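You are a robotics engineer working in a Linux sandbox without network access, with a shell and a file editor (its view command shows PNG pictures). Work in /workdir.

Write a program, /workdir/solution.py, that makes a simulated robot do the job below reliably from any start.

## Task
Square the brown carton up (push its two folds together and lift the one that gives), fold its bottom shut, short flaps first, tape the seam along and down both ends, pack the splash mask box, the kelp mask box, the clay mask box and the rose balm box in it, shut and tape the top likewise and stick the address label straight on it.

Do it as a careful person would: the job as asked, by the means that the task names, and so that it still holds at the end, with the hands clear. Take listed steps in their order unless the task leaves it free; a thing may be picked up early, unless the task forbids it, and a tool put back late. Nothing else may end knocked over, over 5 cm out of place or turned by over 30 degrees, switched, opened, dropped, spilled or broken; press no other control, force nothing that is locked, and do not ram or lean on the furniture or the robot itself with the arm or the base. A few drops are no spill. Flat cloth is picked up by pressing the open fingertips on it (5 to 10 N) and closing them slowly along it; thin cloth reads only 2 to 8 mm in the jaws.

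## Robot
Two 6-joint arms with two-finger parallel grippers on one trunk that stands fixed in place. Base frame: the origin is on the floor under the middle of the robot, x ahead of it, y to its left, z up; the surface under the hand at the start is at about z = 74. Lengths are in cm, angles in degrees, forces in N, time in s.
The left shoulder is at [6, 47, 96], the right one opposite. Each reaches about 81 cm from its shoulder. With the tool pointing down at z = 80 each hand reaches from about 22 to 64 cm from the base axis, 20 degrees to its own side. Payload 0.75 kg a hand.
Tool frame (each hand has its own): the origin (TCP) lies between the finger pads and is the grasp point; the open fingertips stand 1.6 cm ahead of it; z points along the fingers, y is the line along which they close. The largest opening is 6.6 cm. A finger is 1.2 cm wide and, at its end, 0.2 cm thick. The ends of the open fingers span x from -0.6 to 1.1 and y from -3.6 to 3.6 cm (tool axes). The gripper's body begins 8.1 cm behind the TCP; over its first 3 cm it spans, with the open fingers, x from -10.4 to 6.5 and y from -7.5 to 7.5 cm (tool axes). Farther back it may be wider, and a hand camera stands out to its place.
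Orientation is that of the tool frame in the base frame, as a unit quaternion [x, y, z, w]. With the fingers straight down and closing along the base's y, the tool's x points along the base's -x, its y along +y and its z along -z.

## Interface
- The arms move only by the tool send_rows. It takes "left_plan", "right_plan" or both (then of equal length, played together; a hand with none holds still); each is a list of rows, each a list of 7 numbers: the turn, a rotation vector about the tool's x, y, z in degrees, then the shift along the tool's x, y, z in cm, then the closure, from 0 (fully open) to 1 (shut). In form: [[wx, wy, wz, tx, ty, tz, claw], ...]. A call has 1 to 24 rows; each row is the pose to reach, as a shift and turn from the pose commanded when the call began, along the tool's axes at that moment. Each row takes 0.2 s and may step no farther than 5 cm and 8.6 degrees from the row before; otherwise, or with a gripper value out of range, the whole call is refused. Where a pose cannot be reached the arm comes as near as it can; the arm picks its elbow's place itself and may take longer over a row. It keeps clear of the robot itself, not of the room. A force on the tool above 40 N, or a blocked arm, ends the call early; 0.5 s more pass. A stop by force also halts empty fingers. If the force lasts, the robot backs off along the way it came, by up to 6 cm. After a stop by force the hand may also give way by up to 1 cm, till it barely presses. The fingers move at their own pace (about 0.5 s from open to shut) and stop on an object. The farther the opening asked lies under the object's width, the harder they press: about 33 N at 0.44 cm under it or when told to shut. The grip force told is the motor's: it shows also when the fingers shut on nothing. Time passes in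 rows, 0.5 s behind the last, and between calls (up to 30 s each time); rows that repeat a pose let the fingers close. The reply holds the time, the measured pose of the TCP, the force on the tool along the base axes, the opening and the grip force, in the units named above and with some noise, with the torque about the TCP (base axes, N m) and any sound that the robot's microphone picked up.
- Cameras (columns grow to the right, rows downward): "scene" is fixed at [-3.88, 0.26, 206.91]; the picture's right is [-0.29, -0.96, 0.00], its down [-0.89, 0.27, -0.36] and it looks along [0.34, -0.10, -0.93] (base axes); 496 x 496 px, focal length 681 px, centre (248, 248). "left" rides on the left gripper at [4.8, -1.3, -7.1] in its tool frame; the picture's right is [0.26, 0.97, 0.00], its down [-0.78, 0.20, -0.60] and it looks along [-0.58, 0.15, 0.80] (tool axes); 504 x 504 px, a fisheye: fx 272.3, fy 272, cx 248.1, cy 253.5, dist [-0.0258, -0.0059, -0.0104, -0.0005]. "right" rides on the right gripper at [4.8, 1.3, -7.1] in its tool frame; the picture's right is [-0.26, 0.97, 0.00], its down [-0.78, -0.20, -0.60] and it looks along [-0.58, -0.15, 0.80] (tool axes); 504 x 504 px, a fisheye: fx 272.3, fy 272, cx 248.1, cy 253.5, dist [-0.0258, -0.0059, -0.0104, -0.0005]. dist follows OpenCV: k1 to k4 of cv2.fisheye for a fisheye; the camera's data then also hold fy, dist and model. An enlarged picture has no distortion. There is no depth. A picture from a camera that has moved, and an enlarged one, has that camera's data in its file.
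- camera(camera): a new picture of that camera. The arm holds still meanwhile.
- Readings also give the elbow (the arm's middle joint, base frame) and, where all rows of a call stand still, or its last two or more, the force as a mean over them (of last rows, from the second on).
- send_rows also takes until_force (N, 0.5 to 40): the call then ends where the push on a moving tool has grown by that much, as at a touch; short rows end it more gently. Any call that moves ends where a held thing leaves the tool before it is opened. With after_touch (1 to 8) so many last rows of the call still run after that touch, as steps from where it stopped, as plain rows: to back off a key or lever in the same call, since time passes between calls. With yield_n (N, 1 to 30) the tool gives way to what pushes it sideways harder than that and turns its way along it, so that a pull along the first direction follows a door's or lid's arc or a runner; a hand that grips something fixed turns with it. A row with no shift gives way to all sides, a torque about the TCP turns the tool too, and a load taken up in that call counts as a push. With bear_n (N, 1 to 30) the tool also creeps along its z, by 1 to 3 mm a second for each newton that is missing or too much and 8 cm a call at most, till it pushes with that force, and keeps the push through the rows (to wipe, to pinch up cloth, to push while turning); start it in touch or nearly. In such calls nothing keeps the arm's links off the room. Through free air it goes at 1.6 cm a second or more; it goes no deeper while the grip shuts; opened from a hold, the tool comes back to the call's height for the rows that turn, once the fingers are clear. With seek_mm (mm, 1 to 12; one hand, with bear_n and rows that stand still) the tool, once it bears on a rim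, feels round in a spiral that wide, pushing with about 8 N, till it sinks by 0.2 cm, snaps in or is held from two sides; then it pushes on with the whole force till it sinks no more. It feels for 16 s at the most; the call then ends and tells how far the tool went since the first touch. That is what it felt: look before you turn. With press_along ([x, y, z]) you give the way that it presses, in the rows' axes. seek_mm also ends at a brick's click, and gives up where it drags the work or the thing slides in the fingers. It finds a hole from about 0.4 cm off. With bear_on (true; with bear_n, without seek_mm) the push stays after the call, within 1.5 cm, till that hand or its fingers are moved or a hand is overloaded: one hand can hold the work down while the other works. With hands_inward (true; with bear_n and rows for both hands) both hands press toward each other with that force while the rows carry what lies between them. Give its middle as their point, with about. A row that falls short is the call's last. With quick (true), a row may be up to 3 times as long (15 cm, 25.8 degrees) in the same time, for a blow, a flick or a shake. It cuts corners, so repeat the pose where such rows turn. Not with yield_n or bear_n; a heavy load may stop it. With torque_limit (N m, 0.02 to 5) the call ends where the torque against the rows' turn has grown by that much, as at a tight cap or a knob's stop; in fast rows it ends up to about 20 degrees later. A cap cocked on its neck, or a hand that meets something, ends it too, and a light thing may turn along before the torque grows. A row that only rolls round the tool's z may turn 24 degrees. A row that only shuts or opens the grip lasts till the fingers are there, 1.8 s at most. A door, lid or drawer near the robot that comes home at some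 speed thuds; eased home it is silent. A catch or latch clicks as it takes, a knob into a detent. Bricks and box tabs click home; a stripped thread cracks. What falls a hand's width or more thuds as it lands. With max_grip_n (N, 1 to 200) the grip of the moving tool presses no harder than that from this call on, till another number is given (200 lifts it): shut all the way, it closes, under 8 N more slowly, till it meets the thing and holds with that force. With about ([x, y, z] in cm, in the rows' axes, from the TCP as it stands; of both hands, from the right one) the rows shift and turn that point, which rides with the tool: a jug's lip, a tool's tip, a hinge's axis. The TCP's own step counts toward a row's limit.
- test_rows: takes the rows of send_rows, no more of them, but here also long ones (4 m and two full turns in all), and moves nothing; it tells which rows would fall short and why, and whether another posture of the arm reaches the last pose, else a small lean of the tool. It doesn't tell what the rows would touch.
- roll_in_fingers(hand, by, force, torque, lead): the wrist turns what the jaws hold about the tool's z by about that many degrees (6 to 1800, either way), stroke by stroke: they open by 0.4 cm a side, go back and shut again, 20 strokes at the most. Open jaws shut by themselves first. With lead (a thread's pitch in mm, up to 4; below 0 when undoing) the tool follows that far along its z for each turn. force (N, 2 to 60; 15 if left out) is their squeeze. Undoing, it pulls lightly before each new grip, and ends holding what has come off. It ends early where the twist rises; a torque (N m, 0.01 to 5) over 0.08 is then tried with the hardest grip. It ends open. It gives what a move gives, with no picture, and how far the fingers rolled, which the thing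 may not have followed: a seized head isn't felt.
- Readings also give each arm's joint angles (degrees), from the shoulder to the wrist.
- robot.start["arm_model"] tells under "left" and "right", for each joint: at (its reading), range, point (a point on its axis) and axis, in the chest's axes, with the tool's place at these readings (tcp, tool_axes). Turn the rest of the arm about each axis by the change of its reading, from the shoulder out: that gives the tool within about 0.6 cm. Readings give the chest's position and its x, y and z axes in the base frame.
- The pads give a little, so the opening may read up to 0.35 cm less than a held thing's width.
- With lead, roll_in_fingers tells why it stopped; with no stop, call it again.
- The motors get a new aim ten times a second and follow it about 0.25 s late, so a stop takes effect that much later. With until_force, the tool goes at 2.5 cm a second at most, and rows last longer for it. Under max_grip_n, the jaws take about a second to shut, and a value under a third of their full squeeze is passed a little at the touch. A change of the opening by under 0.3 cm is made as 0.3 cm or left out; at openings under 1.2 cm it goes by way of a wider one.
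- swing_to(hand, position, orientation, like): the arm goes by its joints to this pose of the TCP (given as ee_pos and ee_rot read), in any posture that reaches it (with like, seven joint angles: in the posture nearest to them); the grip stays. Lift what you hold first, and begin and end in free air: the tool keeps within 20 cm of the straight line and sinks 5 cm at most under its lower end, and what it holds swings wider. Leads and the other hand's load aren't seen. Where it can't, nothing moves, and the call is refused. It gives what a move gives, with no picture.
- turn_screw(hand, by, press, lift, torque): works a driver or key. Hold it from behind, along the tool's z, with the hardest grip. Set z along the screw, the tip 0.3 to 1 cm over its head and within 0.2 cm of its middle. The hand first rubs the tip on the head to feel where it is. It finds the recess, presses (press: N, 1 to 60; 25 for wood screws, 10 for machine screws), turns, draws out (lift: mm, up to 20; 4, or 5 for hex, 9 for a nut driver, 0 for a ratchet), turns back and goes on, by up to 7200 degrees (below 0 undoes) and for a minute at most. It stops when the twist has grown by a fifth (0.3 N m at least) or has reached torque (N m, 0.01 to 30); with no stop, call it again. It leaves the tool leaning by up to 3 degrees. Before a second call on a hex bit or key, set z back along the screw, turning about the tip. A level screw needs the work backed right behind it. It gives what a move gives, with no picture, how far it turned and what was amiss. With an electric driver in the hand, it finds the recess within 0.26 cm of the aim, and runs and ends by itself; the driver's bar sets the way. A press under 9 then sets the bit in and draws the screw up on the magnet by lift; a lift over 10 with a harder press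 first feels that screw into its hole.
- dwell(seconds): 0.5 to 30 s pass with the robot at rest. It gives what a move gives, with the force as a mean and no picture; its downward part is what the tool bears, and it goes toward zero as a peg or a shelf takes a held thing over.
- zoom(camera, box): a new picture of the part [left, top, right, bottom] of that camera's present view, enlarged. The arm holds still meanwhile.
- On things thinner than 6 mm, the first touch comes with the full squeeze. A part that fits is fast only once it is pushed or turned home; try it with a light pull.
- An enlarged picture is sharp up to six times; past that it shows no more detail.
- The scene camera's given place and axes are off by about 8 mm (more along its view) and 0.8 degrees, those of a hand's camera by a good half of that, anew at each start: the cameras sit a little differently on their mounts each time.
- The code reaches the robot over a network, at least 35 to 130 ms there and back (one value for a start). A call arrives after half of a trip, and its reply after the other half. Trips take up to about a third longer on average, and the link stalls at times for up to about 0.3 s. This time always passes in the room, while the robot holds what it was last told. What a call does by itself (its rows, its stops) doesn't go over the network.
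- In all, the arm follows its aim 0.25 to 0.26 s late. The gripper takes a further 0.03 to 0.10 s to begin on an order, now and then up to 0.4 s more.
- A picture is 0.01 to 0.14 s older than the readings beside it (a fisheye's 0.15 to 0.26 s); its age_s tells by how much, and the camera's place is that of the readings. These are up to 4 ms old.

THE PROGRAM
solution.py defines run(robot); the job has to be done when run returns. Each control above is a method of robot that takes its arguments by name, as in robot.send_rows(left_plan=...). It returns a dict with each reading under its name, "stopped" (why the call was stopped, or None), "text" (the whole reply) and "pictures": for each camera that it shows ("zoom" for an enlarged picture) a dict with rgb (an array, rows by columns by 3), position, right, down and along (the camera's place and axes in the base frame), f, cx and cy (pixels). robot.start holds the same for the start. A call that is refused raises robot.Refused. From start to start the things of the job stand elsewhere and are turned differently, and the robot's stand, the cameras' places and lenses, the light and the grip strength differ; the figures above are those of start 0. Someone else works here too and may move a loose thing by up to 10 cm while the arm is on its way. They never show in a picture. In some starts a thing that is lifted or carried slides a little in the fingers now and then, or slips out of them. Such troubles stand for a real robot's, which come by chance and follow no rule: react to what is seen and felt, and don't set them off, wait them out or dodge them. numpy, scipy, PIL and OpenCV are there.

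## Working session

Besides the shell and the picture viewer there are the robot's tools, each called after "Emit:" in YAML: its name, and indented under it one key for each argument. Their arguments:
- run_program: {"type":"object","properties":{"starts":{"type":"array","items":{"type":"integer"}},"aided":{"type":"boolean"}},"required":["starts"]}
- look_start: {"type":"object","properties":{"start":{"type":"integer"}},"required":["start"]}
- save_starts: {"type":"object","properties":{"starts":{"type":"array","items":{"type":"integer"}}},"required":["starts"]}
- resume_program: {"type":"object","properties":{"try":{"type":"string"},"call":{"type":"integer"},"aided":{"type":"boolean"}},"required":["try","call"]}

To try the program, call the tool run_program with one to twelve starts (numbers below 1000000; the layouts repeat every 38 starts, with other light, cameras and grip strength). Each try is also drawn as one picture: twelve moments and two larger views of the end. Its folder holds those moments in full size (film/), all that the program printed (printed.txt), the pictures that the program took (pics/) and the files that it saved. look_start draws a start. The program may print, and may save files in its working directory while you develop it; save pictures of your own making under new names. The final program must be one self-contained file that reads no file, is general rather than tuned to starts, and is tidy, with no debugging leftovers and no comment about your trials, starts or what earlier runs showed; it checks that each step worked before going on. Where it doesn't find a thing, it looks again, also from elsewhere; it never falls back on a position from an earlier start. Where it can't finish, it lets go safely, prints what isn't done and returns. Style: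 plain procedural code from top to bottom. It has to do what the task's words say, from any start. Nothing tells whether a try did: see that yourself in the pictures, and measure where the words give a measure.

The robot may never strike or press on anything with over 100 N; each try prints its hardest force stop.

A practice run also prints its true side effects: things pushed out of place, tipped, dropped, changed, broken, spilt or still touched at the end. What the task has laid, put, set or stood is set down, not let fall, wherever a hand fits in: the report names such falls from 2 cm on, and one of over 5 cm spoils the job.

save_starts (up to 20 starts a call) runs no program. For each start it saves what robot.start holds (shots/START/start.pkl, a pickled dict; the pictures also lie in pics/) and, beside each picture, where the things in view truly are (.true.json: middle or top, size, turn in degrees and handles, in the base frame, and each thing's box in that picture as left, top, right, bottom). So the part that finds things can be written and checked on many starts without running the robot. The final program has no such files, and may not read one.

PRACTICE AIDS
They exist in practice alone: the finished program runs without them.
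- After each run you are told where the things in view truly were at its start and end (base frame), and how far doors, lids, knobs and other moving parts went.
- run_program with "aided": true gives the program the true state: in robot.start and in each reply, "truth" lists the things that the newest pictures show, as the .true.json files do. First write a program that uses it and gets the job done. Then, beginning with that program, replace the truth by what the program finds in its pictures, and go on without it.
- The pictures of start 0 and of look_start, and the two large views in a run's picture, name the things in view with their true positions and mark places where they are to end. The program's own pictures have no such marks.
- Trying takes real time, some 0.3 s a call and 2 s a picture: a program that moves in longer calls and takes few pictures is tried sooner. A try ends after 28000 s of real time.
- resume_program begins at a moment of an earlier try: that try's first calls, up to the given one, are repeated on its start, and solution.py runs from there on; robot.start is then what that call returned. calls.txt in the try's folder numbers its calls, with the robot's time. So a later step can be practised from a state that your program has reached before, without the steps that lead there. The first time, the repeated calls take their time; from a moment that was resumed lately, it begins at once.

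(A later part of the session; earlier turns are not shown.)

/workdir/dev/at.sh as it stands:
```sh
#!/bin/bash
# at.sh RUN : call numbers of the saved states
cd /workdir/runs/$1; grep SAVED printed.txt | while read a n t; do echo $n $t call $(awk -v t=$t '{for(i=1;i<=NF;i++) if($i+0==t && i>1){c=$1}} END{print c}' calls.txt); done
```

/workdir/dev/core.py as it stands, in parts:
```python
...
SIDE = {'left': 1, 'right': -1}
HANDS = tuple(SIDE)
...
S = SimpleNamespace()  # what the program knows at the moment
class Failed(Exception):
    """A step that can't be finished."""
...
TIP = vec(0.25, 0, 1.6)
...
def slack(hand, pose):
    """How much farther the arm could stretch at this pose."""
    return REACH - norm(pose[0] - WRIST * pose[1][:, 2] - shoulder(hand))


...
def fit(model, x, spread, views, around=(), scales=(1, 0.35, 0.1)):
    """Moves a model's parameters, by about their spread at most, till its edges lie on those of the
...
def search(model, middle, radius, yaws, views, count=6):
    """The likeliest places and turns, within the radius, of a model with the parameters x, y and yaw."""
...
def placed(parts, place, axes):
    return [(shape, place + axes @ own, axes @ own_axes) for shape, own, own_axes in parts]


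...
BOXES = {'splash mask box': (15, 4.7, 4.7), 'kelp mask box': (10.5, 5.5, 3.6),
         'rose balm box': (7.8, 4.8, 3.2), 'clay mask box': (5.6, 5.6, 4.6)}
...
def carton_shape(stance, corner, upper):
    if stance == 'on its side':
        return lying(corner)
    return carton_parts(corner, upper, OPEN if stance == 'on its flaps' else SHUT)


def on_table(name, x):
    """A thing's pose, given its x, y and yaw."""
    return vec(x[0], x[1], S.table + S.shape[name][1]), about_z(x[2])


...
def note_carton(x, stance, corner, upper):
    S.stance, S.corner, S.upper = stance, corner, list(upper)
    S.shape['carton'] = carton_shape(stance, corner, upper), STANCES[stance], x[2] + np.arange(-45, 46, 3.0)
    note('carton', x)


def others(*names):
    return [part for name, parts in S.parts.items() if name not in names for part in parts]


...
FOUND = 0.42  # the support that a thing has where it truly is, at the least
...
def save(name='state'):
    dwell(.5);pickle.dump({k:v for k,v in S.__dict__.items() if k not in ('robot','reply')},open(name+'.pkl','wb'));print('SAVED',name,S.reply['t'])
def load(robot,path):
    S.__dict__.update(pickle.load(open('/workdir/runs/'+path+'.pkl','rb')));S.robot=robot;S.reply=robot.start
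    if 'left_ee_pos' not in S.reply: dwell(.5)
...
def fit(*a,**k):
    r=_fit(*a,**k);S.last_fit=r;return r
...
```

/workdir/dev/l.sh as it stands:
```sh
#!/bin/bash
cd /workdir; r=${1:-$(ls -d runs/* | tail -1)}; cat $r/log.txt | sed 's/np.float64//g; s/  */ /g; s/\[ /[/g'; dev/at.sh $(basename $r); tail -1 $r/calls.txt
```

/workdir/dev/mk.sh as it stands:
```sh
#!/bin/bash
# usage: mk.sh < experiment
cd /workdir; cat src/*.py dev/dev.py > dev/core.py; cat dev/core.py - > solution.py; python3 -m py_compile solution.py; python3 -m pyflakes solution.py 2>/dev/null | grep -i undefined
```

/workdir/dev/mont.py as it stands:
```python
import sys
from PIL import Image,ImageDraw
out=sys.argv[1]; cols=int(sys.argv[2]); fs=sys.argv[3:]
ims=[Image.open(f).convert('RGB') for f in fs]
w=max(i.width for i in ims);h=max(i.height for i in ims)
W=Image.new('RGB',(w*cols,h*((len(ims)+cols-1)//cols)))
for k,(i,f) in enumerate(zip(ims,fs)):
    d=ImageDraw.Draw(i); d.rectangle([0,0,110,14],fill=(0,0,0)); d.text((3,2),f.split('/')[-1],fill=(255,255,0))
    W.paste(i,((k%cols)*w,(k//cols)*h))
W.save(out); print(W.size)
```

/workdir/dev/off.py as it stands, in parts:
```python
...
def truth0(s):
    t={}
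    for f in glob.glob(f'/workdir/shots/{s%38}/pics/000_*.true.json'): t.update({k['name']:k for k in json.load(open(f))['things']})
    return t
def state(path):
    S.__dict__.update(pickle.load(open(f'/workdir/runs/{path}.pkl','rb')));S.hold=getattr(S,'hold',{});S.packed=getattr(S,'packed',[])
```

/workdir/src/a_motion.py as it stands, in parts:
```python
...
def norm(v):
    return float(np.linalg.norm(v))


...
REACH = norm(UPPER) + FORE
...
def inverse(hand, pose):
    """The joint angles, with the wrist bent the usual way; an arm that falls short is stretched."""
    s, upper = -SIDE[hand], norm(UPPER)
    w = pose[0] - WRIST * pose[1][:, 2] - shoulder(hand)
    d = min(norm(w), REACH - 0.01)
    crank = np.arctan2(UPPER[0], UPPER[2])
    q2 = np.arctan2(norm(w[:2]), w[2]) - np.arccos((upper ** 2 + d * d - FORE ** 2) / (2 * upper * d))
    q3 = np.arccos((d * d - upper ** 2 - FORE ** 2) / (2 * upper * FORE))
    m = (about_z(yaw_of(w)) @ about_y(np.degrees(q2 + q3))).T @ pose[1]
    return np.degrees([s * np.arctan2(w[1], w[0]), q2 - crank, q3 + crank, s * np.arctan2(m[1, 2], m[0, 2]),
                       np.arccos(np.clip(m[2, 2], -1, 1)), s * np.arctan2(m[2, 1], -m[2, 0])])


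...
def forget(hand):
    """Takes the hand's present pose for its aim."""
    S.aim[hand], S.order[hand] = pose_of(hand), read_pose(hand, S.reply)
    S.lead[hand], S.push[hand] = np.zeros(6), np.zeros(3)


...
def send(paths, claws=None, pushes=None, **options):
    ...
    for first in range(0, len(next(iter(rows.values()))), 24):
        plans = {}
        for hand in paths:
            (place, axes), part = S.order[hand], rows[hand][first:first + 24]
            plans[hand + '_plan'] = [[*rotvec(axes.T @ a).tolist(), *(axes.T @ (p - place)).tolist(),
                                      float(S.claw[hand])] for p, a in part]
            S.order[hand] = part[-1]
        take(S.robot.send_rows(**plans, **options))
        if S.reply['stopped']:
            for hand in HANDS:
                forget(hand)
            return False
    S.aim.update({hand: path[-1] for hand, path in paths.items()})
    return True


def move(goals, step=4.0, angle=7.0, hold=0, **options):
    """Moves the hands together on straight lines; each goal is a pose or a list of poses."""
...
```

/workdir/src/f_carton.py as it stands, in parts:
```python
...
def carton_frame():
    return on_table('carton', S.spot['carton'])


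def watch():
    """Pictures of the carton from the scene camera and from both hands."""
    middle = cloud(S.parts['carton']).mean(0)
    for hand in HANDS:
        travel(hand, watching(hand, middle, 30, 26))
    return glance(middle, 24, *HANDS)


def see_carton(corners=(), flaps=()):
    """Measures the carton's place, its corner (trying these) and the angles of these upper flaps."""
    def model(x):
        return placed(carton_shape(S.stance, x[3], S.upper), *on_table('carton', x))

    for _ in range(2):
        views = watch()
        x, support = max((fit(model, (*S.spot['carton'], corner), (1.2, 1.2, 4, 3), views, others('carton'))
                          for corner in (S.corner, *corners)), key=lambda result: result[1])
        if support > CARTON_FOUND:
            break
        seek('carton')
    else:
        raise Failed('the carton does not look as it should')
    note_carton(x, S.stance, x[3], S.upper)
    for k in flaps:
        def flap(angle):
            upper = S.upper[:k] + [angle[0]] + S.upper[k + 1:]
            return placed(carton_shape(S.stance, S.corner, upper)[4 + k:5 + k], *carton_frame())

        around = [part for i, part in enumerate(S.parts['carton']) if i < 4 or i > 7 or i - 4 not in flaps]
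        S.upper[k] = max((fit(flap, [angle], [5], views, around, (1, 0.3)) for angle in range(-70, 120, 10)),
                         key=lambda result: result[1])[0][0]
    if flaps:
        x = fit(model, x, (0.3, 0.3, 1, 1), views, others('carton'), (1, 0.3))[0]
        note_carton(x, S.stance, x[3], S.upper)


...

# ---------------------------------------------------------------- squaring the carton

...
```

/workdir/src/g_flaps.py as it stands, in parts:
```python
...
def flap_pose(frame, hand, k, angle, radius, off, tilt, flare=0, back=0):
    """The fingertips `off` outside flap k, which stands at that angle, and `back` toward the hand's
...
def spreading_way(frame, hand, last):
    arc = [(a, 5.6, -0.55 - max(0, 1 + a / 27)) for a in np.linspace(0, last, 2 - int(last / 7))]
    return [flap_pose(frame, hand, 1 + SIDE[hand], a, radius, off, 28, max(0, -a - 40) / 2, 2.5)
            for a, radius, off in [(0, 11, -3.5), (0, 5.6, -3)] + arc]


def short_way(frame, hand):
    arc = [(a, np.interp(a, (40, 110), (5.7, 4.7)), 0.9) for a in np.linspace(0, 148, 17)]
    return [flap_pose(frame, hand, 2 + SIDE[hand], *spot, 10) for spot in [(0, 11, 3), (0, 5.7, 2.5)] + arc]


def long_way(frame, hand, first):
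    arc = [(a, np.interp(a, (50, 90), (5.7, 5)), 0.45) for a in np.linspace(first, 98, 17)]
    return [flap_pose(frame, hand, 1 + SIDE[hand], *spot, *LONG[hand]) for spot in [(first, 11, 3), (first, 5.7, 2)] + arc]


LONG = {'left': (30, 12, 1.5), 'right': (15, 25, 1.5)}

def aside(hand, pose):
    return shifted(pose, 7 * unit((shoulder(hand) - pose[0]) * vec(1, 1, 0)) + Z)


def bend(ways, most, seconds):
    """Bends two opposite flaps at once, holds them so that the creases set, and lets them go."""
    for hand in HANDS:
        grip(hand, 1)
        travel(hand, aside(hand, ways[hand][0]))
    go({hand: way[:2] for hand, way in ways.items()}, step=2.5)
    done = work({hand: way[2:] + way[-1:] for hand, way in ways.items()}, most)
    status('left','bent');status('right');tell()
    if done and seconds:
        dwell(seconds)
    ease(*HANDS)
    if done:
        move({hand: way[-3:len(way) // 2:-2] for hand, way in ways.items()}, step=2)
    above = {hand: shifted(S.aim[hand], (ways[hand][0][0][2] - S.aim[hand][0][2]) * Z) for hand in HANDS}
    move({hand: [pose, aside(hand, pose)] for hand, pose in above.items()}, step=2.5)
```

Emit:
resume_program:
  try: "074_start24"
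  call: 207
  aided: true

```text
start 24: the program crashed; ended at 511 s after 111 calls; force stops 1, the hardest at 41 N; side effects: none; picture: runs/076_start24/film.png
truly, at the start (base frame, cm): brown carton middle [46.2, -3.3, 74.2], turned -90.0 degrees; splash mask box middle [47.6, 17.2, 76.3], turned 78.0 degrees; brown carton inside top [41.2, -3.3, 81.8], turned -90.0 degrees; kelp mask box middle [65.0, 14.0, 75.8], turned 129.0 degrees; clay mask box middle [46.6, 33.3, 76.3], turned -170.0 degrees; rose balm box middle [32.3, 23.3, 75.6], turned 86.0 degrees; address label middle [57.7, 27.8, 81.5], turned -90.0 degrees; brown carton front bottom flap middle [36.8, -3.3, 74.2], turned to 0.0 degrees (shut 90.0, open 0.0); brown carton back bottom flap middle [36.8, -18.2, 75.1], turned to 0.0 degrees (shut 90.0, open 0.0); brown carton left bottom flap middle [37.2, 0.3, 74.8], turned to 0.0 degrees (shut 90.0, open 0.0); brown carton back wall middle [46.2, -18.2, 75.1], turned to 178.0 degrees (shut 90.0, open 0.0); brown carton left wall middle [46.2, 0.3, 74.8], turned to 2.0 degrees (shut 90.0, open 0.0); label feeder middle [60.3, 27.7, 77.7], turned -90.0 degrees; small pink bowl middle [38.2, 51.7, 75.8], turned -90.0 degrees; brown carton front top flap middle [55.6, -3.3, 74.2], turned to 0.0 degrees (shut 90.0, open 0.0); brown carton left top flap middle [55.2, 0.3, 74.8], turned to 0.0 degrees (shut 90.0, open 0.0)
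truly, at the end (base frame, cm): brown carton middle [26.1, -16.3, 86.7], turned -93.0 degrees; splash mask box middle [37.9, 32.1, 76.3], turned 121.0 degrees; brown carton inside top [33.7, -16.7, 91.9], turned -93.0 degrees; kelp mask box middle [65.0, 14.0, 75.8], turned 129.0 degrees; clay mask box middle [46.6, 33.3, 76.3], turned -170.0 degrees; rose balm box middle [32.3, 23.3, 75.6], turned 86.0 degrees; address label middle [57.7, 27.8, 81.5], turned -90.0 degrees; kelp oil vial middle [34.7, 59.2, 76.8], turned -90.0 degrees; brown carton right bottom flap middle [33.0, -27.1, 95.8], turned to 16.3 degrees (shut 90.0, open 0.0); pink massage stone middle [48.2, 56.8, 78.5], turned -90.0 degrees; small pink bowl middle [38.2, 51.7, 75.8], turned -90.0 degrees; white clay brush middle [54.5, 56.7, 81.0], turned -90.0 degrees; brown carton right wall middle [33.2, -28.2, 86.9], turned to 87.4 degrees (shut 90.0, open 0.0); jade face roller middle [60.1, 56.8, 80.8], turned -90.0 degrees; red tape gun middle [48.6, -44.4, 76.9], turned 10.0 degrees; drying stand middle [53.7, 56.7, 75.5], turned -90.0 degrees
truly, parts that move: brown carton front bottom flap turns from 90 (shut) to 0 (open) degrees: 0 at the start, -28 to 0.1 on the way, -11.8 at the end; brown carton back bottom flap turns from 90 (shut) to 0 (open) degrees: 0 at the start, -24.9 to 0 on the way, -7.9 at the end; brown carton left bottom flap turns from 90 (shut) to 0 (open) degrees: 0 at the start, 0 to 29.6 on the way, 12 at the end; brown carton back wall turns from 90 (shut) to 0 (open) degrees: 178 at the start, 45 to 178 on the way, 92.6 at the end; brown carton left wall turns from 90 (shut) to 0 (open) degrees: 2 at the start, 2 to 135 on the way, 87.4 at the end; brown carton front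 top flap turns from 90 (shut) to 0 (open) degrees: 0 at the start, -1 to 0.8 on the way, -1 at the end; brown carton left top flap turns from 90 (shut) to 0 (open) degrees: 0 at the start, -1.5 to 1 on the way, 1 at the end; brown carton right bottom flap turns from 90 (shut) to 0 (open) degrees: 0 at the start, 0 to 34.8 on the way, 16.3 at the end
SAVED spread 379.2
Traceback (most recent call last):
  File "solution.py", line 1439, in run
    see_carton(flaps=range(4));save('short')
    ~~~~~~~~~~^^^^^^^^^^^^^^^^
  File "solution.py", line 1432, in see_carton
    _see(*a,**k);log('see',S.reply['t'],S.spot['carton'],'corner %.1f'%S.corner,np.round(S.upper),'%.2f'%S.last_fit[1]);tell('   true')
    ~~~~^^^^^^^^
  File "solution.py", line 1199, in see_carton
    seek('carton')
    ~~~~^^^^^^^^^^
  File "solution.py", line 982, in seek
    raise Failed(f'the {name} is not to be seen')
<run_path>.Failed: the carton is not to be seen
```

```bash
cd /workdir; dev/l.sh
```

```text
bent t366.1 l tip[44.22 -0.58 97.42] lag[0.67 0.54 -0.27] r[-0.4 -0.2 -0.9] push[4.5 2.2 -6. ] F[-1.3 -7.9 4.7] w0.0 q[54. 33. 60. -8. 60. 18.] 
 t366.1 r tip[36.24 -19.86 97.41] lag[-0.19 0.03 -0.28] r[0.5 -1. -0.2] push[-1. -3. -3.5] F[4. 7.2 3.3] w0.0 q[28. 16. 87. 25. 88. 62.] 
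 366.1 C[35.6, -16.1, 87.1]y-51t90 fbf=-21 kbf=-20 kw=80 lw=100 rw=100
see 377.2 [41.03 -11.18 -48.22] corner 84.7 [22. -0. 24. 0.] 0.36
 true 377.2 C[35.1, -15.6, 87.1]y-61t90 fbf=-8 kbf=-7 kw=82 lw=98 rw=98
 ! 409.8 {'stopped': 'stopped in row 1 (right hand): the force on the tool passed its limit at 41 N (the readings are from after the stop); the commanded pose is now the measured 
bent t409.8 l tip[36.52 -6.59 92.73] lag[0. 0. 0.] r[0. 0. 0.] push[0. 0. 0.] F[-0.1 -0.8 4.8] w0.0 q[61. 45. 44. -2. 75. -167.] stopped in row 1 (right hand):
 t409.8 r tip[47.34 -16.82 92.96] lag[0. 0. 0.] r[0. 0. 0.] push[0. 0. 0.] F[0.3 -1.3 4.6] w0.0 q[31. 30. 69. 11. 78. 79.] stopped in row 1 (right hand):
 409.8 C[37.0, -17.4, 87.1]y-87t90 fbf=-28 kbf=-24 kw=45 lbf=26 lw=135 rbf=35 rw=135
spread 379.2 call 235
318 510.9 s send_rows
```

```bash
cd /workdir; python3 - <<'E'
s=open('src/g_flaps.py').read()
s=s.replace("""    arc = [(a, 5.6, -0.55 - max(0, 1 + a / 27)) for a in np.linspace(0, last, 2 - int(last / 7))]
    return [flap_pose(frame, hand, 1 + SIDE[hand], a, radius, off, 28, max(0, -a - 40) / 2, 2.5)
            for a, radius, off in [(0, 11, -3.5), (0, 5.6, -3)] + arc]""",
"""    arc = [(a, 6, -0.55 - max(0, 0.7 + a / 35)) for a in np.linspace(0, last, 2 - int(last / 6))]
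    return [flap_pose(frame, hand, 1 + SIDE[hand], a, radius, off, 33, max(0, -a - 40) / 2, -0.3)
            for a, radius, off in [(0, 11, -2.4), (0, 6, -2.4)] + arc]""")
s=s.replace("LONG = {'left': (30, 12, 1.5), 'right': (15, 25, 1.5)}","LONG = {'left': (36, 14, 0), 'right': (15, 27, 0)}")
open('src/g_flaps.py','w').write(s)
s=open('src/f_carton.py').read()
a=s.index("def see_carton(");b=s.index("# ---------------------------------------------------------------- squaring")
s=s[:a]+'''def carton_model(x):
    """The carton's parts, given its x, y, yaw and corner and the angles of its upper flaps."""
    return placed(carton_shape(S.stance, x[3], x[4:]), *on_table('carton', x))


def fit_carton(x, flaps, views):
    """Fits the carton's body, then each of these upper flaps from all angles, then the whole."""
    x, around = np.array(x), others('carton')
    firm = [i for i in range(12) if i - 4 not in flaps]
    x[:4] = fit(lambda y: [carton_model(np.r_[y, x[4:]])[i] for i in firm], x[:4], (1.2, 1.2, 4, 3), views, around)[0]
    body = [carton_model(x)[i] for i in firm]
    for k in flaps:
        tries = [fit(lambda y: carton_model(np.r_[x[:4], [y[0]] * 4])[4 + k:5 + k], [angle], [5], views, body, (1, 0.3))
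                 for angle in [x[4 + k], *range(-60, 110, 12)]]
        x[4 + k] = max(tries, key=lambda t: t[1] - abs(t[0][0] - x[4 + k]) / 600)[0][0]
    return fit(carton_model, x, (0.3, 0.3, 1, 1) + (1.5 if flaps else 0.01,) * 4, views, around, (1, 0.3))


def see_carton(flaps=()):
    """Measures the carton's place and corner and the angles of these upper flaps."""
    for _ in range(2):
        views, expected = watch(), np.r_[S.spot['carton'], S.corner, S.upper]
        x, support = fit_carton(expected, flaps, views)
        for change in (0, -12, 12, -25, 25) if S.corner > 45 else (0,):
            if support < CARTON_FOUND:
                guesses = search(lambda y: carton_model(np.r_[y, S.corner + change, S.upper]), expected, 12,
                                 S.shape['carton'][2], views, 2)
                x, support = max([(x, support)] + [fit_carton(np.r_[guess, S.corner + change, S.upper], flaps, views)
                                                   for guess in guesses], key=lambda result: result[1])
        S.last_fit = x, support
        if support > FOUND:
            note_carton(x, S.stance, x[3], x[4:])
            return
    raise Failed('the carton does not look as it should')


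CARTON_FOUND = 0.47


'''+s[b:]
open('src/f_carton.py','w').write(s)
E
sed -i 's/^for W in .*/for W in [(40.5,-9.9,-37),(45,-7,-30)]:/' /tmp/t.py; python3 /tmp/t.py | sed 's/np.float64//g'
dev/mk.sh <<'E'
def run(robot):
    load(robot,'074_start24/stood')
    bend({h:spreading_way(carton_frame(),h,-40) for h in HANDS},13,3)
    S.upper[0]=S.upper[2]=-16
    see_carton(flaps=(0,2));save('spread')
    bend({h:short_way(carton_frame(),h) for h in HANDS},12,30)
    S.upper[1]=S.upper[3]=88
    see_carton(flaps=range(4));save('short')
    bend({h:long_way(carton_frame(),h,min(S.upper[0],S.upper[2])) for h in HANDS},14,30)
    S.upper[0]=S.upper[2]=53
    see_carton(flaps=(0,2));save('long')
E
```

```text
(40.5, -9.9, -37) 13.1
 spread lee [2.6, (4.8)] hands 0.9 body [1.7 1.5] tilt [38, 33]
 short  lee [2.5, 2.6] hands 3.6 body [1.3 1.3] tilt [16, 13]
 long   lee [(5.3), (6.9)] hands 1.3 body [1.3 3.7] tilt [38, 31]
(40.5, -9.9, -37) 5.7
 spread lee [3.5, (7.0)] hands 0.9 body [1.6 1.4] tilt [38, 38]
 short  lee [2.6, 2.6] hands 3.2 body [2.4 2.4] tilt [11, 10]
 long   lee [(3.2), (4.8)] hands 1.4 body [0.9 3.8] tilt [38, 31]
(45, -7, -30) 13.1
 spread lee [2.5, 2.8] hands 0.8 body [1.7 1.5] tilt [38, 33]
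 short  lee [2.6, 0.6] hands 2.8 body [ 1.2 -0.2] tilt [17, 22]
 long   lee [(5.4), (8.8)] hands 1.3 body [1.3 3.7] tilt [38, 31]
(45, -7, -30) 5.7
 spread lee [3.4, 2.6] hands 0.9 body [1.6 1.4] tilt [38, 38]
 short  lee [2.5, 2.5] hands 2.6 body [2.4 1.7] tilt [12, 20]
 long   lee [(3.2), (6.9)] hands 1.4 body [0.9 3.8] tilt [38, 31]
```

Emit:
resume_program:
  try: "074_start24"
  call: 207
  aided: true

```text
start 24: the program ran to its end; ended at 542 s after 108 calls; force stops 0; side effects: none; picture: runs/077_start24/film.png
truly, at the start (base frame, cm): brown carton middle [46.2, -3.3, 74.2], turned -90.0 degrees; splash mask box middle [47.6, 17.2, 76.3], turned 78.0 degrees; brown carton inside top [41.2, -3.3, 81.8], turned -90.0 degrees; kelp mask box middle [65.0, 14.0, 75.8], turned 129.0 degrees; clay mask box middle [46.6, 33.3, 76.3], turned -170.0 degrees; rose balm box middle [32.3, 23.3, 75.6], turned 86.0 degrees; address label middle [57.7, 27.8, 81.5], turned -90.0 degrees; brown carton front bottom flap middle [36.8, -3.3, 74.2], turned to 0.0 degrees (shut 90.0, open 0.0); brown carton back bottom flap middle [36.8, -18.2, 75.1], turned to 0.0 degrees (shut 90.0, open 0.0); brown carton left bottom flap middle [37.2, 0.3, 74.8], turned to 0.0 degrees (shut 90.0, open 0.0); brown carton back wall middle [46.2, -18.2, 75.1], turned to 178.0 degrees (shut 90.0, open 0.0); brown carton left wall middle [46.2, 0.3, 74.8], turned to 2.0 degrees (shut 90.0, open 0.0); label feeder middle [60.3, 27.7, 77.7], turned -90.0 degrees; small pink bowl middle [38.2, 51.7, 75.8], turned -90.0 degrees; brown carton front top flap middle [55.6, -3.3, 74.2], turned to 0.0 degrees (shut 90.0, open 0.0); brown carton left top flap middle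 [55.2, 0.3, 74.8], turned to 0.0 degrees (shut 90.0, open 0.0)
truly, at the end (base frame, cm): brown carton middle [39.6, -11.3, 87.1], turned -47.0 degrees; splash mask box middle [37.9, 32.1, 76.3], turned 121.0 degrees; brown carton inside top [45.2, -6.0, 92.1], turned -47.0 degrees; kelp mask box middle [65.0, 14.0, 75.8], turned 129.0 degrees; clay mask box middle [46.6, 33.3, 76.3], turned -170.0 degrees; rose balm box middle [32.3, 23.3, 75.6], turned 86.0 degrees; address label middle [57.7, 27.8, 81.5], turned -90.0 degrees; brown carton left bottom flap middle [40.3, -1.0, 92.2], turned to 91.3 degrees (shut 90.0, open 0.0); brown carton left wall middle [37.8, 1.9, 87.1], turned to 87.4 degrees (shut 90.0, open 0.0); brown carton front bottom flap middle [38.9, -11.9, 96.4], turned to -14.2 degrees (shut 90.0, open 0.0); brown carton back bottom flap middle [52.4, -0.1, 96.2], turned to -24.5 degrees (shut 90.0, open 0.0); brown carton left top flap middle [37.8, 1.9, 78.2], turned to -0.0 degrees (shut 90.0, open 0.0); brown carton back wall middle [51.2, -1.2, 87.1], turned to 92.6 degrees (shut 90.0, open 0.0); brown carton right bottom flap middle [50.6, -11.5, 92.2], turned to 91.3 degrees (shut 90.0, open 0.0); brown carton front top flap middle [39.6, -11.3, 77.8], turned to 0.3 degrees (shut 90.0, open 0.0); brown carton right wall middle [53.1, -14.4, 87.1], turned to 87.4 degrees (shut 90.0, open 0.0)
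truly, parts that move: brown carton front bottom flap turns from 90 (shut) to 0 (open) degrees: 0 at the start, -35.5 to 0.1 on the way, -14.2 at the end; brown carton back bottom flap turns from 90 (shut) to 0 (open) degrees: 0 at the start, -47.8 to 0 on the way, -24.5 at the end; brown carton left bottom flap turns from 90 (shut) to 0 (open) degrees: 0 at the start, 0 to 150.6 on the way, 91.3 at the end; brown carton back wall turns from 90 (shut) to 0 (open) degrees: 178 at the start, 78.3 to 178 on the way, 92.6 at the end; brown carton left wall turns from 90 (shut) to 0 (open) degrees: 2 at the start, 2 to 101.7 on the way, 87.4 at the end; brown carton front top flap turns from 90 (shut) to 0 (open) degrees: 0 at the start, -0.2 to 2.2 on the way, 0.3 at the end; brown carton left top flap turns from 90 (shut) to 0 (open) degrees: 0 at the start, 0 to 0 on the way, -0 at the end; brown carton right bottom flap turns from 90 (shut) to 0 (open) degrees: 0 at the start, 0 to 150.9 on the way, 91.3 at the end
SAVED spread 386.9
SAVED short 466.0
SAVED long 541.9
```

```bash
cd /workdir; dev/l.sh
```

```text
bent t366.9 l tip[47.99 -0.72 97.46] lag[-0.57 -0.6 -0.17] r[-0. -0.2 0.2] push[4.9 5.1 -3.9] F[-0.4 -7.5 3.3] w0.0 q[51. 36. 57. -9. 56. 17.] 
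 t366.9 r tip[33.5 -18.59 97.44] lag[-0. 0.05 -0.16] r[-0.1 -0.6 0.2] push[-1.2 -3.2 -5.4] F[4. 5.7 4. ] w0.0 q[30. 15. 90. 30. 89. 63.] 
 366.9 C[35.8, -16.2, 87.1]y-49t90 fbf=-35 kbf=-48 kw=78 lw=102 rw=102
see 381.7 [39.34 -10.06 -50.65] corner 91.9 [-17. -0. -27. -0.] 0.65
 true 381.7 C[33.9, -15.0, 87.1]y-50t90 fbf=-18 kbf=-25 kw=88 lw=92 rw=92
bent t418.2 l tip[34.3 -4.02 88.34] lag[-0. 0.09 0.14] r[-0.1 0.5 -0.1] push[-2.8 4.5 0.3] F[5.3 -7. 0.4] w0.0 q[62. 43. 56. -2. 72. -169.] 
 t418.2 r tip[44.35 -16.28 88.36] lag[0.03 0.08 0.11] r[-0.5 -0.6 -0. ] push[2.9 -1.2 -3.8] F[-2.1 2.5 2.3] w0.0 q[34. 31. 76. 10. 74. 82.] 
 418.2 C[34.0, -14.8, 87.1]y-50t90 fbf=-18 kbf=-25 kw=90 lbf=151 lw=90 rbf=145 rw=90
 ! 452.9 {'left hand out of reach, approached as far as the arm can': 'row 3 (row 3: the arm is stretched; short by 0.3 cm and 0.0 degrees)'}
see 463.7 [39.6 -9.96 -51. ] corner 90.1 [-18. 91. -26. 83.] 0.69
 true 463.7 C[34.0, -14.8, 87.1]y-50t90 fbf=-18 kbf=-25 kw=90 lbf=92 lw=90 rbf=92 rw=90
 ! 475.9 {'left hand out of reach, approached as far as the arm can': 'row 2 (row 2: the arm is stretched; short by 1.0 cm and 0.0 degrees)'}
bent t494.6 l tip[41.52 -8.47 92.2 ] lag[0.13 0.16 -0.11] r[0.1 -0.5 -0. ] push[0.2 -0.3 -2.8] F[-0.9 -0.6 4.9] w0.0 q[54. 39. 62. 13. 42. 1.] 
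 t494.6 r tip[37.54 -11.67 92.01] lag[0.01 0.06 0.07] r[-0.2 0.3 0.5] push[-1.7 -3.5 2.3] F[0.4 0.1 1.7] w0.0 q[42. 10. 108. 23. 38. 73.] 
 494.6 C[39.6, -11.3, 87.1]y-47t90 fbf=-13 kbf=-25 kw=93 lbf=91 lw=87 rbf=91 rw=87
see 536.8 [45.15 -6.42 -47.35] corner 87.6 [-14. 90. -26. 83.] 0.72
 true 536.8 C[39.6, -11.3, 87.1]y-47t90 fbf=-14 kbf=-24 kw=93 lbf=91 lw=87 rbf=91 rw=87
spread 386.9 call 237
short 466.0 call 276
long 541.9 call 315
315 541.9 s dwell
```

```bash
cd /workdir; ls runs/077_start24/film; sed -n 277,305p runs/077_start24/calls.txt | tr '\n' ';'; cat > /tmp/t2.py <<'E'
exec(open('/workdir/dev/off.py').read())
state('077_start24/short');F=carton_frame()
for h in HANDS:
    for p in long_way(F,h,-26)[:8]: print(h,F[1].T@(p[0]+p[1]@TIP-F[0]),F[1].T@p[1][:,2],slack(h,p).__round__(1))
E
python3 /tmp/t2.py
```

```text
00_346s.png
01_364s.png
02_367s.png
03_386s.png
04_406s.png
05_418s.png
06_465s.png
07_490s.png
08_495s.png
09_525s.png
10_541s.png
11_542s.png
277 466.9 s send_rows;278 469.7 s send_rows;279 470.6 s send_rows;280 474.9 s send_rows;281 475.9 s send_rows;282 477.2 s send_rows;283 478.0 s send_rows;284 478.9 s send_rows;285 479.9 s send_rows;286 480.7 s send_rows;287 481.6 s send_rows;288 482.4 s send_rows;289 483.3 s send_rows;290 484.1 s send_rows;291 485.0 s send_rows;292 485.8 s send_rows;293 486.6 s send_rows;294 487.5 s send_rows;295 488.4 s send_rows;296 489.2 s send_rows;297 490.0 s send_rows;298 491.1 s send_rows;299 491.9 s send_rows;300 492.8 s send_rows;301 493.8 s send_rows;302 494.6 s send_rows;303 494.8 s camera;304 525.4 s dwell;305 526.4 s send_rows;left [ 0.   15.15 14.12] [ 0.6  -0.19 -0.78] 2.8
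left [ 0.   11.93  9.8 ] [ 0.59 -0.2  -0.78] 4.4
left [ 0.   10.54 10.48] [ 0.59 -0.2  -0.78] 4.3
left [ 0.    9.85 10.82] [ 0.59 -0.2  -0.78] 4.3
left [ 0.    9.12 11.07] [ 0.59 -0.2  -0.78] 4.3
left [ 0.    8.36 11.22] [ 0.59 -0.2  -0.78] 4.2
left [ 0.    7.59 11.27] [ 0.59 -0.2  -0.78] 4.3
left [-0.    6.82 11.21] [ 0.59 -0.2  -0.78] 4.3
right [  0.   -15.15  14.12] [-0.26  0.44 -0.86] 26.4
right [ -0.   -11.93   9.8 ] [-0.26  0.44 -0.86] 26.6
right [ -0.   -10.54  10.48] [-0.26  0.44 -0.86] 25.1
right [-0.   -9.85 10.82] [-0.26  0.44 -0.86] 24.3
right [-0.   -9.12 11.07] [-0.26  0.44 -0.86] 23.5
right [-0.   -8.36 11.22] [-0.26  0.44 -0.86] 22.8
right [ 0.   -7.59 11.27] [-0.26  0.44 -0.86] 22.2
right [ 0.   -6.82 11.21] [-0.26  0.44 -0.86] 21.5
```

```bash
cd /workdir; python3 dev/mont.py view/a.png 3 runs/077_start24/film/0[678]*
```

```text
(1920, 400)
```

View /workdir/view/a.png

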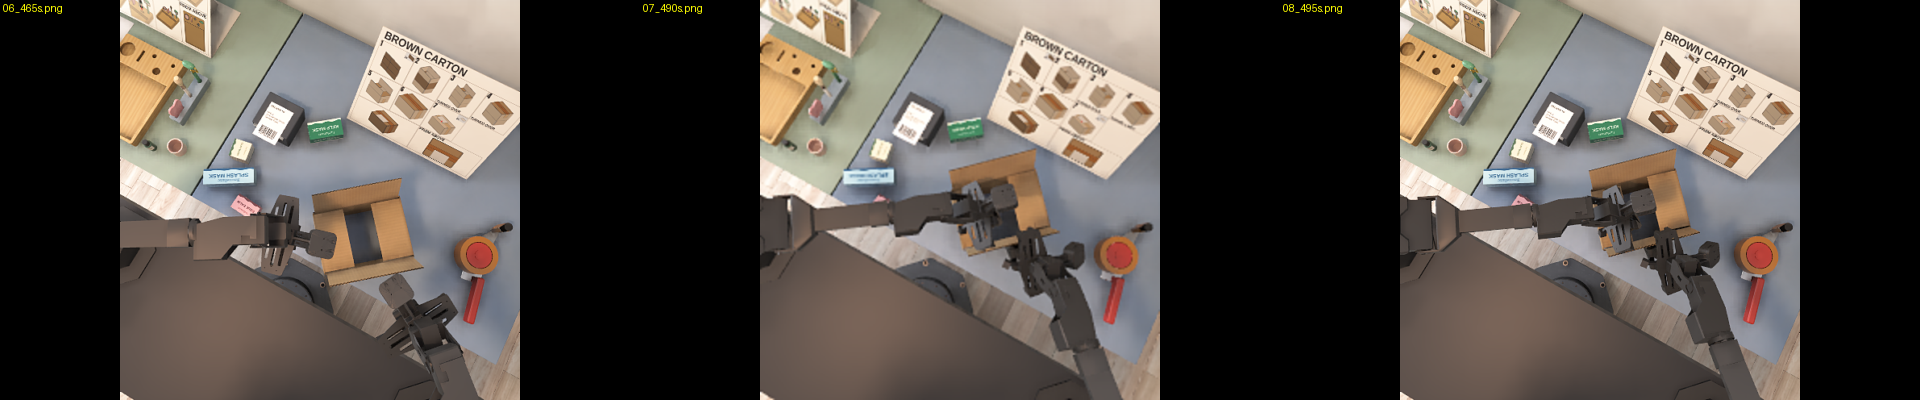

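```bash
cd /workdir; python3 - <<'E'
s=open('src/a_motion.py').read()
s=s.replace("d = min(norm(w), REACH - 0.01)","d = min(norm(w), REACH - 0.5)")
s=s.replace("""        if S.reply['stopped']:
            for hand""","""        if S.reply['stopped'] or any('out of reach' in key for key in S.reply):
            for hand""")
open('src/a_motion.py','w').write(s)
s=open('src/g_flaps.py').read()
a=s.index("    if done:\n        move({hand: way[-3")
s=s[:a]+"""    move({hand: (way[-3:1:-2] if done else []) + [way[0], aside(hand, way[0])] for hand, way in ways.items()}, step=2.5)
"""
open('src/g_flaps.py','w').write(s)
E
dev/mk.sh <<'E'
def run(robot):
    load(robot,'077_start24/short')
    for h in HANDS: forget(h)
    bend({h:long_way(carton_frame(),h,S.upper[1+SIDE[h]]) for h in HANDS},14,30)
    S.upper[0]=S.upper[2]=53
    see_carton(flaps=(0,2));save('long')
E
```

```text
(no output)
```

Emit:
resume_program:
  try: "077_start24"
  call: 276
  aided: true

```text
start 24: the program ran to its end; ended at 539 s after 38 calls; force stops 0; side effects: none; picture: runs/078_start24/film.png
truly, at the start (base frame, cm): brown carton middle [46.2, -3.3, 74.2], turned -90.0 degrees; splash mask box middle [47.6, 17.2, 76.3], turned 78.0 degrees; brown carton inside top [41.2, -3.3, 81.8], turned -90.0 degrees; kelp mask box middle [65.0, 14.0, 75.8], turned 129.0 degrees; clay mask box middle [46.6, 33.3, 76.3], turned -170.0 degrees; rose balm box middle [32.3, 23.3, 75.6], turned 86.0 degrees; address label middle [57.7, 27.8, 81.5], turned -90.0 degrees; brown carton front bottom flap middle [36.8, -3.3, 74.2], turned to 0.0 degrees (shut 90.0, open 0.0); brown carton back bottom flap middle [36.8, -18.2, 75.1], turned to 0.0 degrees (shut 90.0, open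 0.0); brown carton left bottom flap middle [37.2, 0.3, 74.8], turned to 0.0 degrees (shut 90.0, open 0.0); brown carton back wall middle [46.2, -18.2, 75.1], turned to 178.0 degrees (shut 90.0, open 0.0); brown carton left wall middle [46.2, 0.3, 74.8], turned to 2.0 degrees (shut 90.0, open 0.0); label feeder middle [60.3, 27.7, 77.7], turned -90.0 degrees; small pink bowl middle [38.2, 51.7, 75.8], turned -90.0 degrees; brown carton front top flap middle [55.6, -3.3, 74.2], turned to 0.0 degrees (shut 90.0, open 0.0); brown carton left top flap middle [55.2, 0.3, 74.8], turned to 0.0 degrees (shut 90.0, open 0.0)
truly, at the end (base frame, cm): brown carton middle [34.9, -14.2, 87.1], turned -46.0 degrees; splash mask box middle [37.9, 32.1, 76.3], turned 121.0 degrees; brown carton inside top [40.4, -8.9, 92.1], turned -46.0 degrees; kelp mask box middle [65.0, 14.0, 75.8], turned 129.0 degrees; clay mask box middle [46.6, 33.3, 76.3], turned -170.0 degrees; rose balm box middle [32.3, 23.3, 75.6], turned 86.0 degrees; address label middle [57.7, 27.8, 81.5], turned -90.0 degrees; brown carton left bottom flap middle [35.4, -4.0, 92.2], turned to 91.4 degrees (shut 90.0, open 0.0); brown carton front bottom flap middle [37.1, -12.1, 95.0], turned to 53.3 degrees (shut 90.0, open 0.0); brown carton left wall middle [32.9, -1.1, 87.1], turned to 87.4 degrees (shut 90.0, open 0.0); brown carton back bottom flap middle [44.2, -6.1, 95.0], turned to 53.3 degrees (shut 90.0, open 0.0); brown carton right bottom flap middle [45.9, -14.3, 92.2], turned to 91.5 degrees (shut 90.0, open 0.0); brown carton back wall middle [46.4, -4.0, 87.1], turned to 92.6 degrees (shut 90.0, open 0.0); brown carton left top flap middle [32.9, -1.1, 78.2], turned to -0.0 degrees (shut 90.0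, open 0.0); brown carton right wall middle [48.5, -17.1, 87.1], turned to 87.4 degrees (shut 90.0, open 0.0); brown carton front top flap middle [35.0, -14.2, 77.8], turned to 1.1 degrees (shut 90.0, open 0.0)
truly, parts that move: brown carton front bottom flap turns from 90 (shut) to 0 (open) degrees: 0 at the start, -35.5 to 90.4 on the way, 53.3 at the end; brown carton back bottom flap turns from 90 (shut) to 0 (open) degrees: 0 at the start, -47.8 to 90.4 on the way, 53.3 at the end; brown carton left bottom flap turns from 90 (shut) to 0 (open) degrees: 0 at the start, 0 to 150.6 on the way, 91.4 at the end; brown carton back wall turns from 90 (shut) to 0 (open) degrees: 178 at the start, 78.3 to 178 on the way, 92.6 at the end; brown carton left wall turns from 90 (shut) to 0 (open) degrees: 2 at the start, 2 to 101.7 on the way, 87.4 at the end; brown carton front top flap turns from 90 (shut) to 0 (open) degrees: 0 at the start, -0.2 to 4.2 on the way, 1.1 at the end; brown carton left top flap turns from 90 (shut) to 0 (open) degrees: 0 at the start, 0 to 0 on the way, -0 at the end; brown carton right bottom flap turns from 90 (shut) to 0 (open) degrees: 0 at the start, 0 to 150.9 on the way, 91.5 at the end
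SAVED long 539.0
```

```bash
cd /workdir; dev/l.sh
```

```text
bent t494.0 l tip[40.89 -8.98 93.12] lag[0.76 0.64 -1.02] r[-0.8 -0.7 -1. ] push[3. 0.2 -9.8] F[-3.9 1.5 16.1] w0.0 q[55. 39. 62. 14. 42. -0.] 
 t494.0 r tip[37.92 -11.51 92.72] lag[-0.33 -0.09 -0.62] r[0.6 -0.9 -0.1] push[-0.8 -2.8 -8. ] F[0.5 3.5 14.7] w0.0 q[42. 9. 108. 23. 37. 73.] 
 494.0 C[34.8, -14.4, 87.1]y-46t90 fbf=90 ftf=2 kbf=90 kw=92 lbf=91 lw=88 rbf=92 rw=88
see 536.9 [40.4 -9.24 -46.26] corner 87.6 [53. 91. 53. 83.] 0.68
 true 536.9 C[34.9, -14.2, 87.1]y-46t90 fbf=53 kbf=53 kw=93 lbf=91 lw=87 rbf=92 rw=87
long 539.0 call 314
314 539.0 s dwell
```

```bash
cd /workdir
cat dev/lay.py; python3 - <<'E'
import pickle
s=pickle.load(open('/workdir/shots/24/start.pkl','rb'))
for j in s['arm_model']['right']['joints'] if isinstance(s['arm_model']['right'],dict) and 'joints' in s['arm_model']['right'] else [s['arm_model']['right']]: print(j)
E
cat > /tmp/t.py <<'E'
exec(open('/workdir/dev/off.py').read())
for s in range(38):
    t=truth0(s);print(s,{k.split()[0][:4] if k!='label feeder' else 'feed':(v['centre'][:2],v['yaw']) for k,v in t.items() if k in ('brown carton','red tape gun','label feeder',*BOXES)}.__repr__().replace(' ','').replace("'",''))
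E
python3 /tmp/t.py
```

```text
import sys,json,glob
sys.path.insert(0,'/workdir/dev')
from lib import *
W=np.full((5*300,8*250,3),255,np.uint8)
for s in range(38):
    t={}
    for f in glob.glob(f'/workdir/shots/{s}/pics/000_*.true.json'):
        for k in json.load(open(f))['things']: t[k['name']]=k
    ox,oy=(s%8)*250,(s//8)*300
    px=lambda p:(int(ox+105-p[1]*2.1),int(oy+280-p[0]*3*0.7-40))
    def rect(c,yaw,a0,a1,b,col):
        u=azel(yaw,0)[:2];v=V(-u[1],u[0]);c=V(*c[:2])
        cv2.fillPoly(W,[np.array([px(c+u*a+v*k*b) for a,k in ((a0,1),(a1,1),(a1,-1),(a0,-1))])],col)
    for h in (47,-47): cv2.circle(W[oy:oy+300,ox:ox+250],tuple(np.subtract(px((6,h)),(ox,oy)).tolist()),int(60*2.1),(200,200,200))
    cv2.putText(W,str(s),(ox+5,oy+60),0,.6,(0,0,0))
    c=t.get('brown carton')
    if c: rect(c['centre'],c['yaw'],-11,25.9,12.95,(90,150,200))
    for n,col in (('splash mask box',(230,180,90)),('kelp mask box',(40,140,40)),('clay mask box',(120,220,230)),('rose balm box',(180,130,250)),('label feeder',(50,50,50)),('red tape gun',(0,0,220))):
        if n in t: k=t[n];rect(k['centre'],k['yaw'],-k['size'][0]/2,k['size'][0]/2,k['size'][1]/2,col)
    if 'small pink bowl' in t: y=t['small pink bowl']['centre'];cv2.line(W,px((y[0]-11.2,y[1]-11.7)),px((80,y[1]-11.7)),(0,160,0));cv2.line(W,px((y[0]-11.2,y[1]-11.7)),px((y[0]-11.2,-60)),(0,160,0))
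    cv2.circle(W,px((46,-3)),2,(0,0,255),-1)
    f=t.get('label feeder');print(s,c and (c['centre'][:2],c['yaw']),'F',f and (f['centre'][:2],f['yaw']),[n.split()[0] for n in ('splash mask box','kelp mask box','clay mask box','rose balm box') if n not in t])
cv2.imwrite('/workdir/view/a.png',np.vstack([W[i*300+40:i*300+230] for i in range(5)]))
{'at': [53.92, 25.76, 0.0, 67.96, 0.02, 87.56, 53.53], 'range': [[-175.0, 175.0], [-104.0, 70.0], [0.0, 0.0], [2.0, 178.0], [-175.0, 175.0], [-105.0, 126.0], [-175.0, 175.0]], 'point': [[6.0, -47.0, -4.81], [6.0, -47.0, 0.0], [6.0, -47.0, 0.0], [16.84, -32.13, 24.43], [28.59, -16.0, 23.14], [34.47, -7.93, 22.49], [34.33, -8.12, 12.02]], 'axis': [[0.0, 0.0, 1.0], [-0.8082, 0.5889, 0.0], [0.0, 0.0, 0.0], [-0.8082, 0.5889, 0.0], [0.5877, 0.8065, -0.0648], [-0.8082, 0.5889, 0.0004], [-0.0135, -0.0178, -0.9998]], 'slides': [False, False, False, False, False, False, False], 'tcp': [34.2, -8.29, 2.52], 'tool_axes': [[-0.9999, -0.0059, 0.0128], [-0.0061, 0.9998, -0.0177], [-0.0127, -0.0178, -0.9998]]}
0 {brow:([37.4,-19.7],-78.0),spla:([35.0,-3.0],-2.0),kelp:([60.9,-9.9],71.0),clay:([35.3,8.9],40.0),rose:([31.0,23.2],79.0),feed:([56.4,14.1],-104.0)}
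1 {brow:([47.4,-12.4],-111.0),spla:([33.6,20.8],95.0),kelp:([55.0,8.2],1.0),clay:([42.9,31.2],88.0),rose:([53.0,18.3],-179.0)}
2 {brow:([41.2,-8.3],-90.0),spla:([35.7,9.8],0.0),kelp:([54.0,9.1],-61.0),clay:([43.7,31.9],-104.0),rose:([31.2,24.7],108.0),feed:([55.3,22.7],-90.0)}
3 {brow:([41.1,-11.6],-101.0),spla:([33.8,8.7],11.0),kelp:([62.7,6.4],107.0),clay:([34.8,29.1],-79.0),rose:([32.0,18.6],73.0),feed:([51.2,27.0],-90.0)}
4 {brow:([46.2,-23.3],-90.0),spla:([35.3,-5.7],-160.0),kelp:([62.7,-6.1],-36.0),clay:([49.1,17.6],155.0),rose:([38.1,5.3],-17.0),feed:([60.3,7.7],-90.0)}
5 {brow:([46.5,-20.0],-88.0),spla:([38.5,3.5],-17.0),kelp:([54.0,4.0],-171.0),clay:([42.2,18.9],178.0),rose:([28.9,16.4],43.0),feed:([57.0,15.9],-88.0)}
6 {spla:([36.6,-7.2],5.0),kelp:([57.2,-4.6],-158.0),clay:([45.6,10.6],-65.0),rose:([31.8,4.8],-165.0)}
7 {brow:([44.7,-7.8],-78.0),spla:([45.7,16.7],-41.0),kelp:([65.8,13.5],175.0),clay:([45.9,31.6],-174.0),rose:([31.9,25.9],-23.0),feed:([62.3,26.3],-72.0)}
8 {brow:([47.6,-16.4],-70.0),spla:([41.0,2.1],-3.0),kelp:([59.4,3.0],167.0),clay:([42.9,11.8],-59.0),rose:([33.3,13.2],109.0),feed:([65.2,15.6],-98.0)}
9 {brow:([45.2,-33.2],-79.0),spla:([36.7,-11.5],-5.0),kelp:([58.1,-8.1],170.0),clay:([42.9,2.9],-45.0),rose:([32.9,10.0],-100.0),feed:([57.2,6.7],-96.0)}
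10 {brow:([51.9,-24.6],-72.0),spla:([40.2,-7.2],6.0),kelp:([60.5,-3.5],-63.0),clay:([45.7,3.0],173.0),rose:([43.7,11.9],-98.0),feed:([58.6,11.5],-80.0)}
11 {brow:([41.3,-9.1],-103.0),spla:([35.7,9.8],0.0),kelp:([50.6,9.8],-16.0),clay:([32.1,18.9],63.0),rose:([38.4,28.0],7.0),feed:([53.0,23.0],-80.0)}
12 {spla:([43.1,3.4],-2.0),kelp:([60.5,5.1],178.0),clay:([57.4,21.7],19.0),rose:([47.7,12.7],165.0)}
13 {brow:([40.9,-7.4],-69.0),spla:([46.3,12.3],5.0),kelp:([62.3,18.1],-155.0),clay:([45.4,27.3],112.0),rose:([35.5,22.3],-65.0),feed:([59.7,31.5],-79.0)}
14 {brow:([44.9,-5.8],-74.0),spla:([33.4,18.7],80.0),kelp:([64.1,15.7],-100.0),clay:([47.7,14.9],52.0),rose:([35.1,34.4],129.0),feed:([52.2,28.9],-99.0)}
15 {brow:([39.7,-10.3],-53.0),spla:([39.8,15.8],-112.0),kelp:([62.0,7.5],92.0),clay:([38.3,29.4],-22.0),rose:([30.3,18.4],-94.0),feed:([56.5,25.5],-85.0)}
16 {brow:([39.7,-21.3],-94.0),spla:([37.7,-0.7],2.0),kelp:([59.0,-10.1],-84.0),clay:([37.1,7.1],164.0),rose:([41.9,17.9],-97.0),red:([45.6,-57.2],17.0),feed:([58.3,16.5],-80.0)}
17 {brow:([41.2,-8.3],-90.0),spla:([35.7,9.8],0.0),kelp:([58.6,9.8],-82.0),clay:([42.7,16.5],-96.0),rose:([41.0,25.3],-36.0),feed:([55.3,22.7],-90.0)}
18 {brow:([40.1,-18.0],-100.0),spla:([45.4,-1.0],-10.0),kelp:([59.5,-3.3],-114.0),clay:([46.2,9.9],40.0),rose:([30.5,14.3],-66.0),feed:([60.1,13.5],-79.0)}
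19 {brow:([34.6,-9.3],-66.0),spla:([33.9,9.0],12.0),kelp:([63.2,16.5],-105.0),clay:([31.2,17.9],22.0),rose:([34.2,29.3],-23.0),feed:([50.6,25.2],-96.0)}
20 {brow:([54.2,-19.6],-81.0),spla:([34.8,6.1],108.0),kelp:([51.7,7.5],-4.0),clay:([45.9,19.2],-11.0),rose:([32.6,21.9],-93.0)}
21 {spla:([51.5,-0.8],157.0),kelp:([53.0,17.3],62.0),clay:([40.4,19.2],176.0),rose:([37.8,8.5],62.0),feed:([65.3,12.7],-90.0)}
22 {spla:([40.7,-0.2],0.0),kelp:([57.7,-0.2],0.0),clay:([44.3,8.6],-63.0),rose:([34.2,19.0],-24.0),feed:([60.3,12.7],-90.0)}
23 {brow:([44.6,-10.0],-74.0),spla:([38.5,11.1],171.0),kelp:([58.2,8.7],-11.0),clay:([47.6,22.2],-22.0),rose:([35.9,26.1],24.0)}
24 {brow:([46.2,-3.3],-90.0),spla:([47.6,17.2],78.0),kelp:([65.0,14.0],129.0),clay:([46.6,33.3],-170.0),rose:([32.3,23.3],86.0),feed:([60.3,27.7],-90.0)}
25 {brow:([44.8,-13.9],-83.0),spla:([42.1,2.4],2.0),kelp:([61.0,7.6],177.0),clay:([43.2,18.0],-38.0),rose:([33.5,17.2],9.0)}
26 {brow:([39.5,-14.1],-88.0),spla:([39.4,5.3],-27.0),kelp:([58.7,3.8],-127.0),clay:([31.0,17.6],-63.0),rose:([40.8,20.6],76.0),feed:([57.7,18.9],-93.0)}
27 {spla:([39.2,10.4],-11.0),kelp:([63.8,8.7],-75.0),clay:([46.5,29.5],-1.0),rose:([52.9,15.7],-172.0),feed:([65.6,22.9],-93.0)}
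28 {brow:([43.8,-16.1],-103.0),spla:([38.8,26.4],170.0),kelp:([56.6,6.5],-168.0),clay:([41.1,13.8],165.0),rose:([41.3,2.9],-127.0),feed:([55.7,19.9],-91.0)}
29 {spla:([37.1,-10.2],-17.0),kelp:([68.8,-21.6],58.0),clay:([38.2,0.5],113.0),rose:([50.6,5.5],125.0)}
30 {brow:([34.8,-17.3],-91.0),spla:([34.3,2.7],146.0),kelp:([61.4,-6.2],21.0),clay:([48.8,0.6],-8.0),rose:([38.4,15.8],167.0),feed:([58.2,12.9],-102.0)}
31 {brow:([41.7,-9.8],-85.0),spla:([36.8,8.0],172.0),kelp:([55.1,10.5],-154.0),clay:([34.4,17.0],6.0),rose:([30.6,27.4],119.0),feed:([54.9,26.4],-81.0)}
32 {brow:([41.7,-12.3],-76.0),spla:([42.2,14.4],-87.0),kelp:([53.9,9.1],7.0),clay:([42.2,28.1],89.0),rose:([30.6,18.2],-123.0),feed:([57.3,25.0],-68.0)}
33 {brow:([44.0,-7.3],-86.0),spla:([50.3,15.5],-161.0),kelp:([64.4,13.4],-83.0),clay:([41.5,32.4],180.0),rose:([33.0,33.5],-70.0),feed:([59.7,31.4],-95.0)}
34 {spla:([34.9,-2.0],11.0),kelp:([50.4,-0.1],28.0),clay:([36.8,9.8],12.0),rose:([37.1,19.0],-151.0),feed:([53.5,15.1],-93.0)}
35 {brow:([43.2,-21.4],-85.0),spla:([37.9,4.5],163.0),kelp:([55.5,-3.2],-8.0),clay:([44.7,18.1],-7.0),rose:([34.4,16.7],132.0)}
36 {spla:([38.5,-7.4],166.0),kelp:([45.1,17.4],-108.0),clay:([45.5,2.0],40.0),rose:([33.8,15.5],-60.0),feed:([60.3,7.7],-90.0)}
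37 {brow:([52.2,-25.2],-76.0),spla:([44.4,-3.8],-16.0),kelp:([59.9,-7.4],-3.0),clay:([44.4,8.8],-50.0),rose:([45.8,17.8],-4.0),feed:([60.0,9.1],-101.0)}
```

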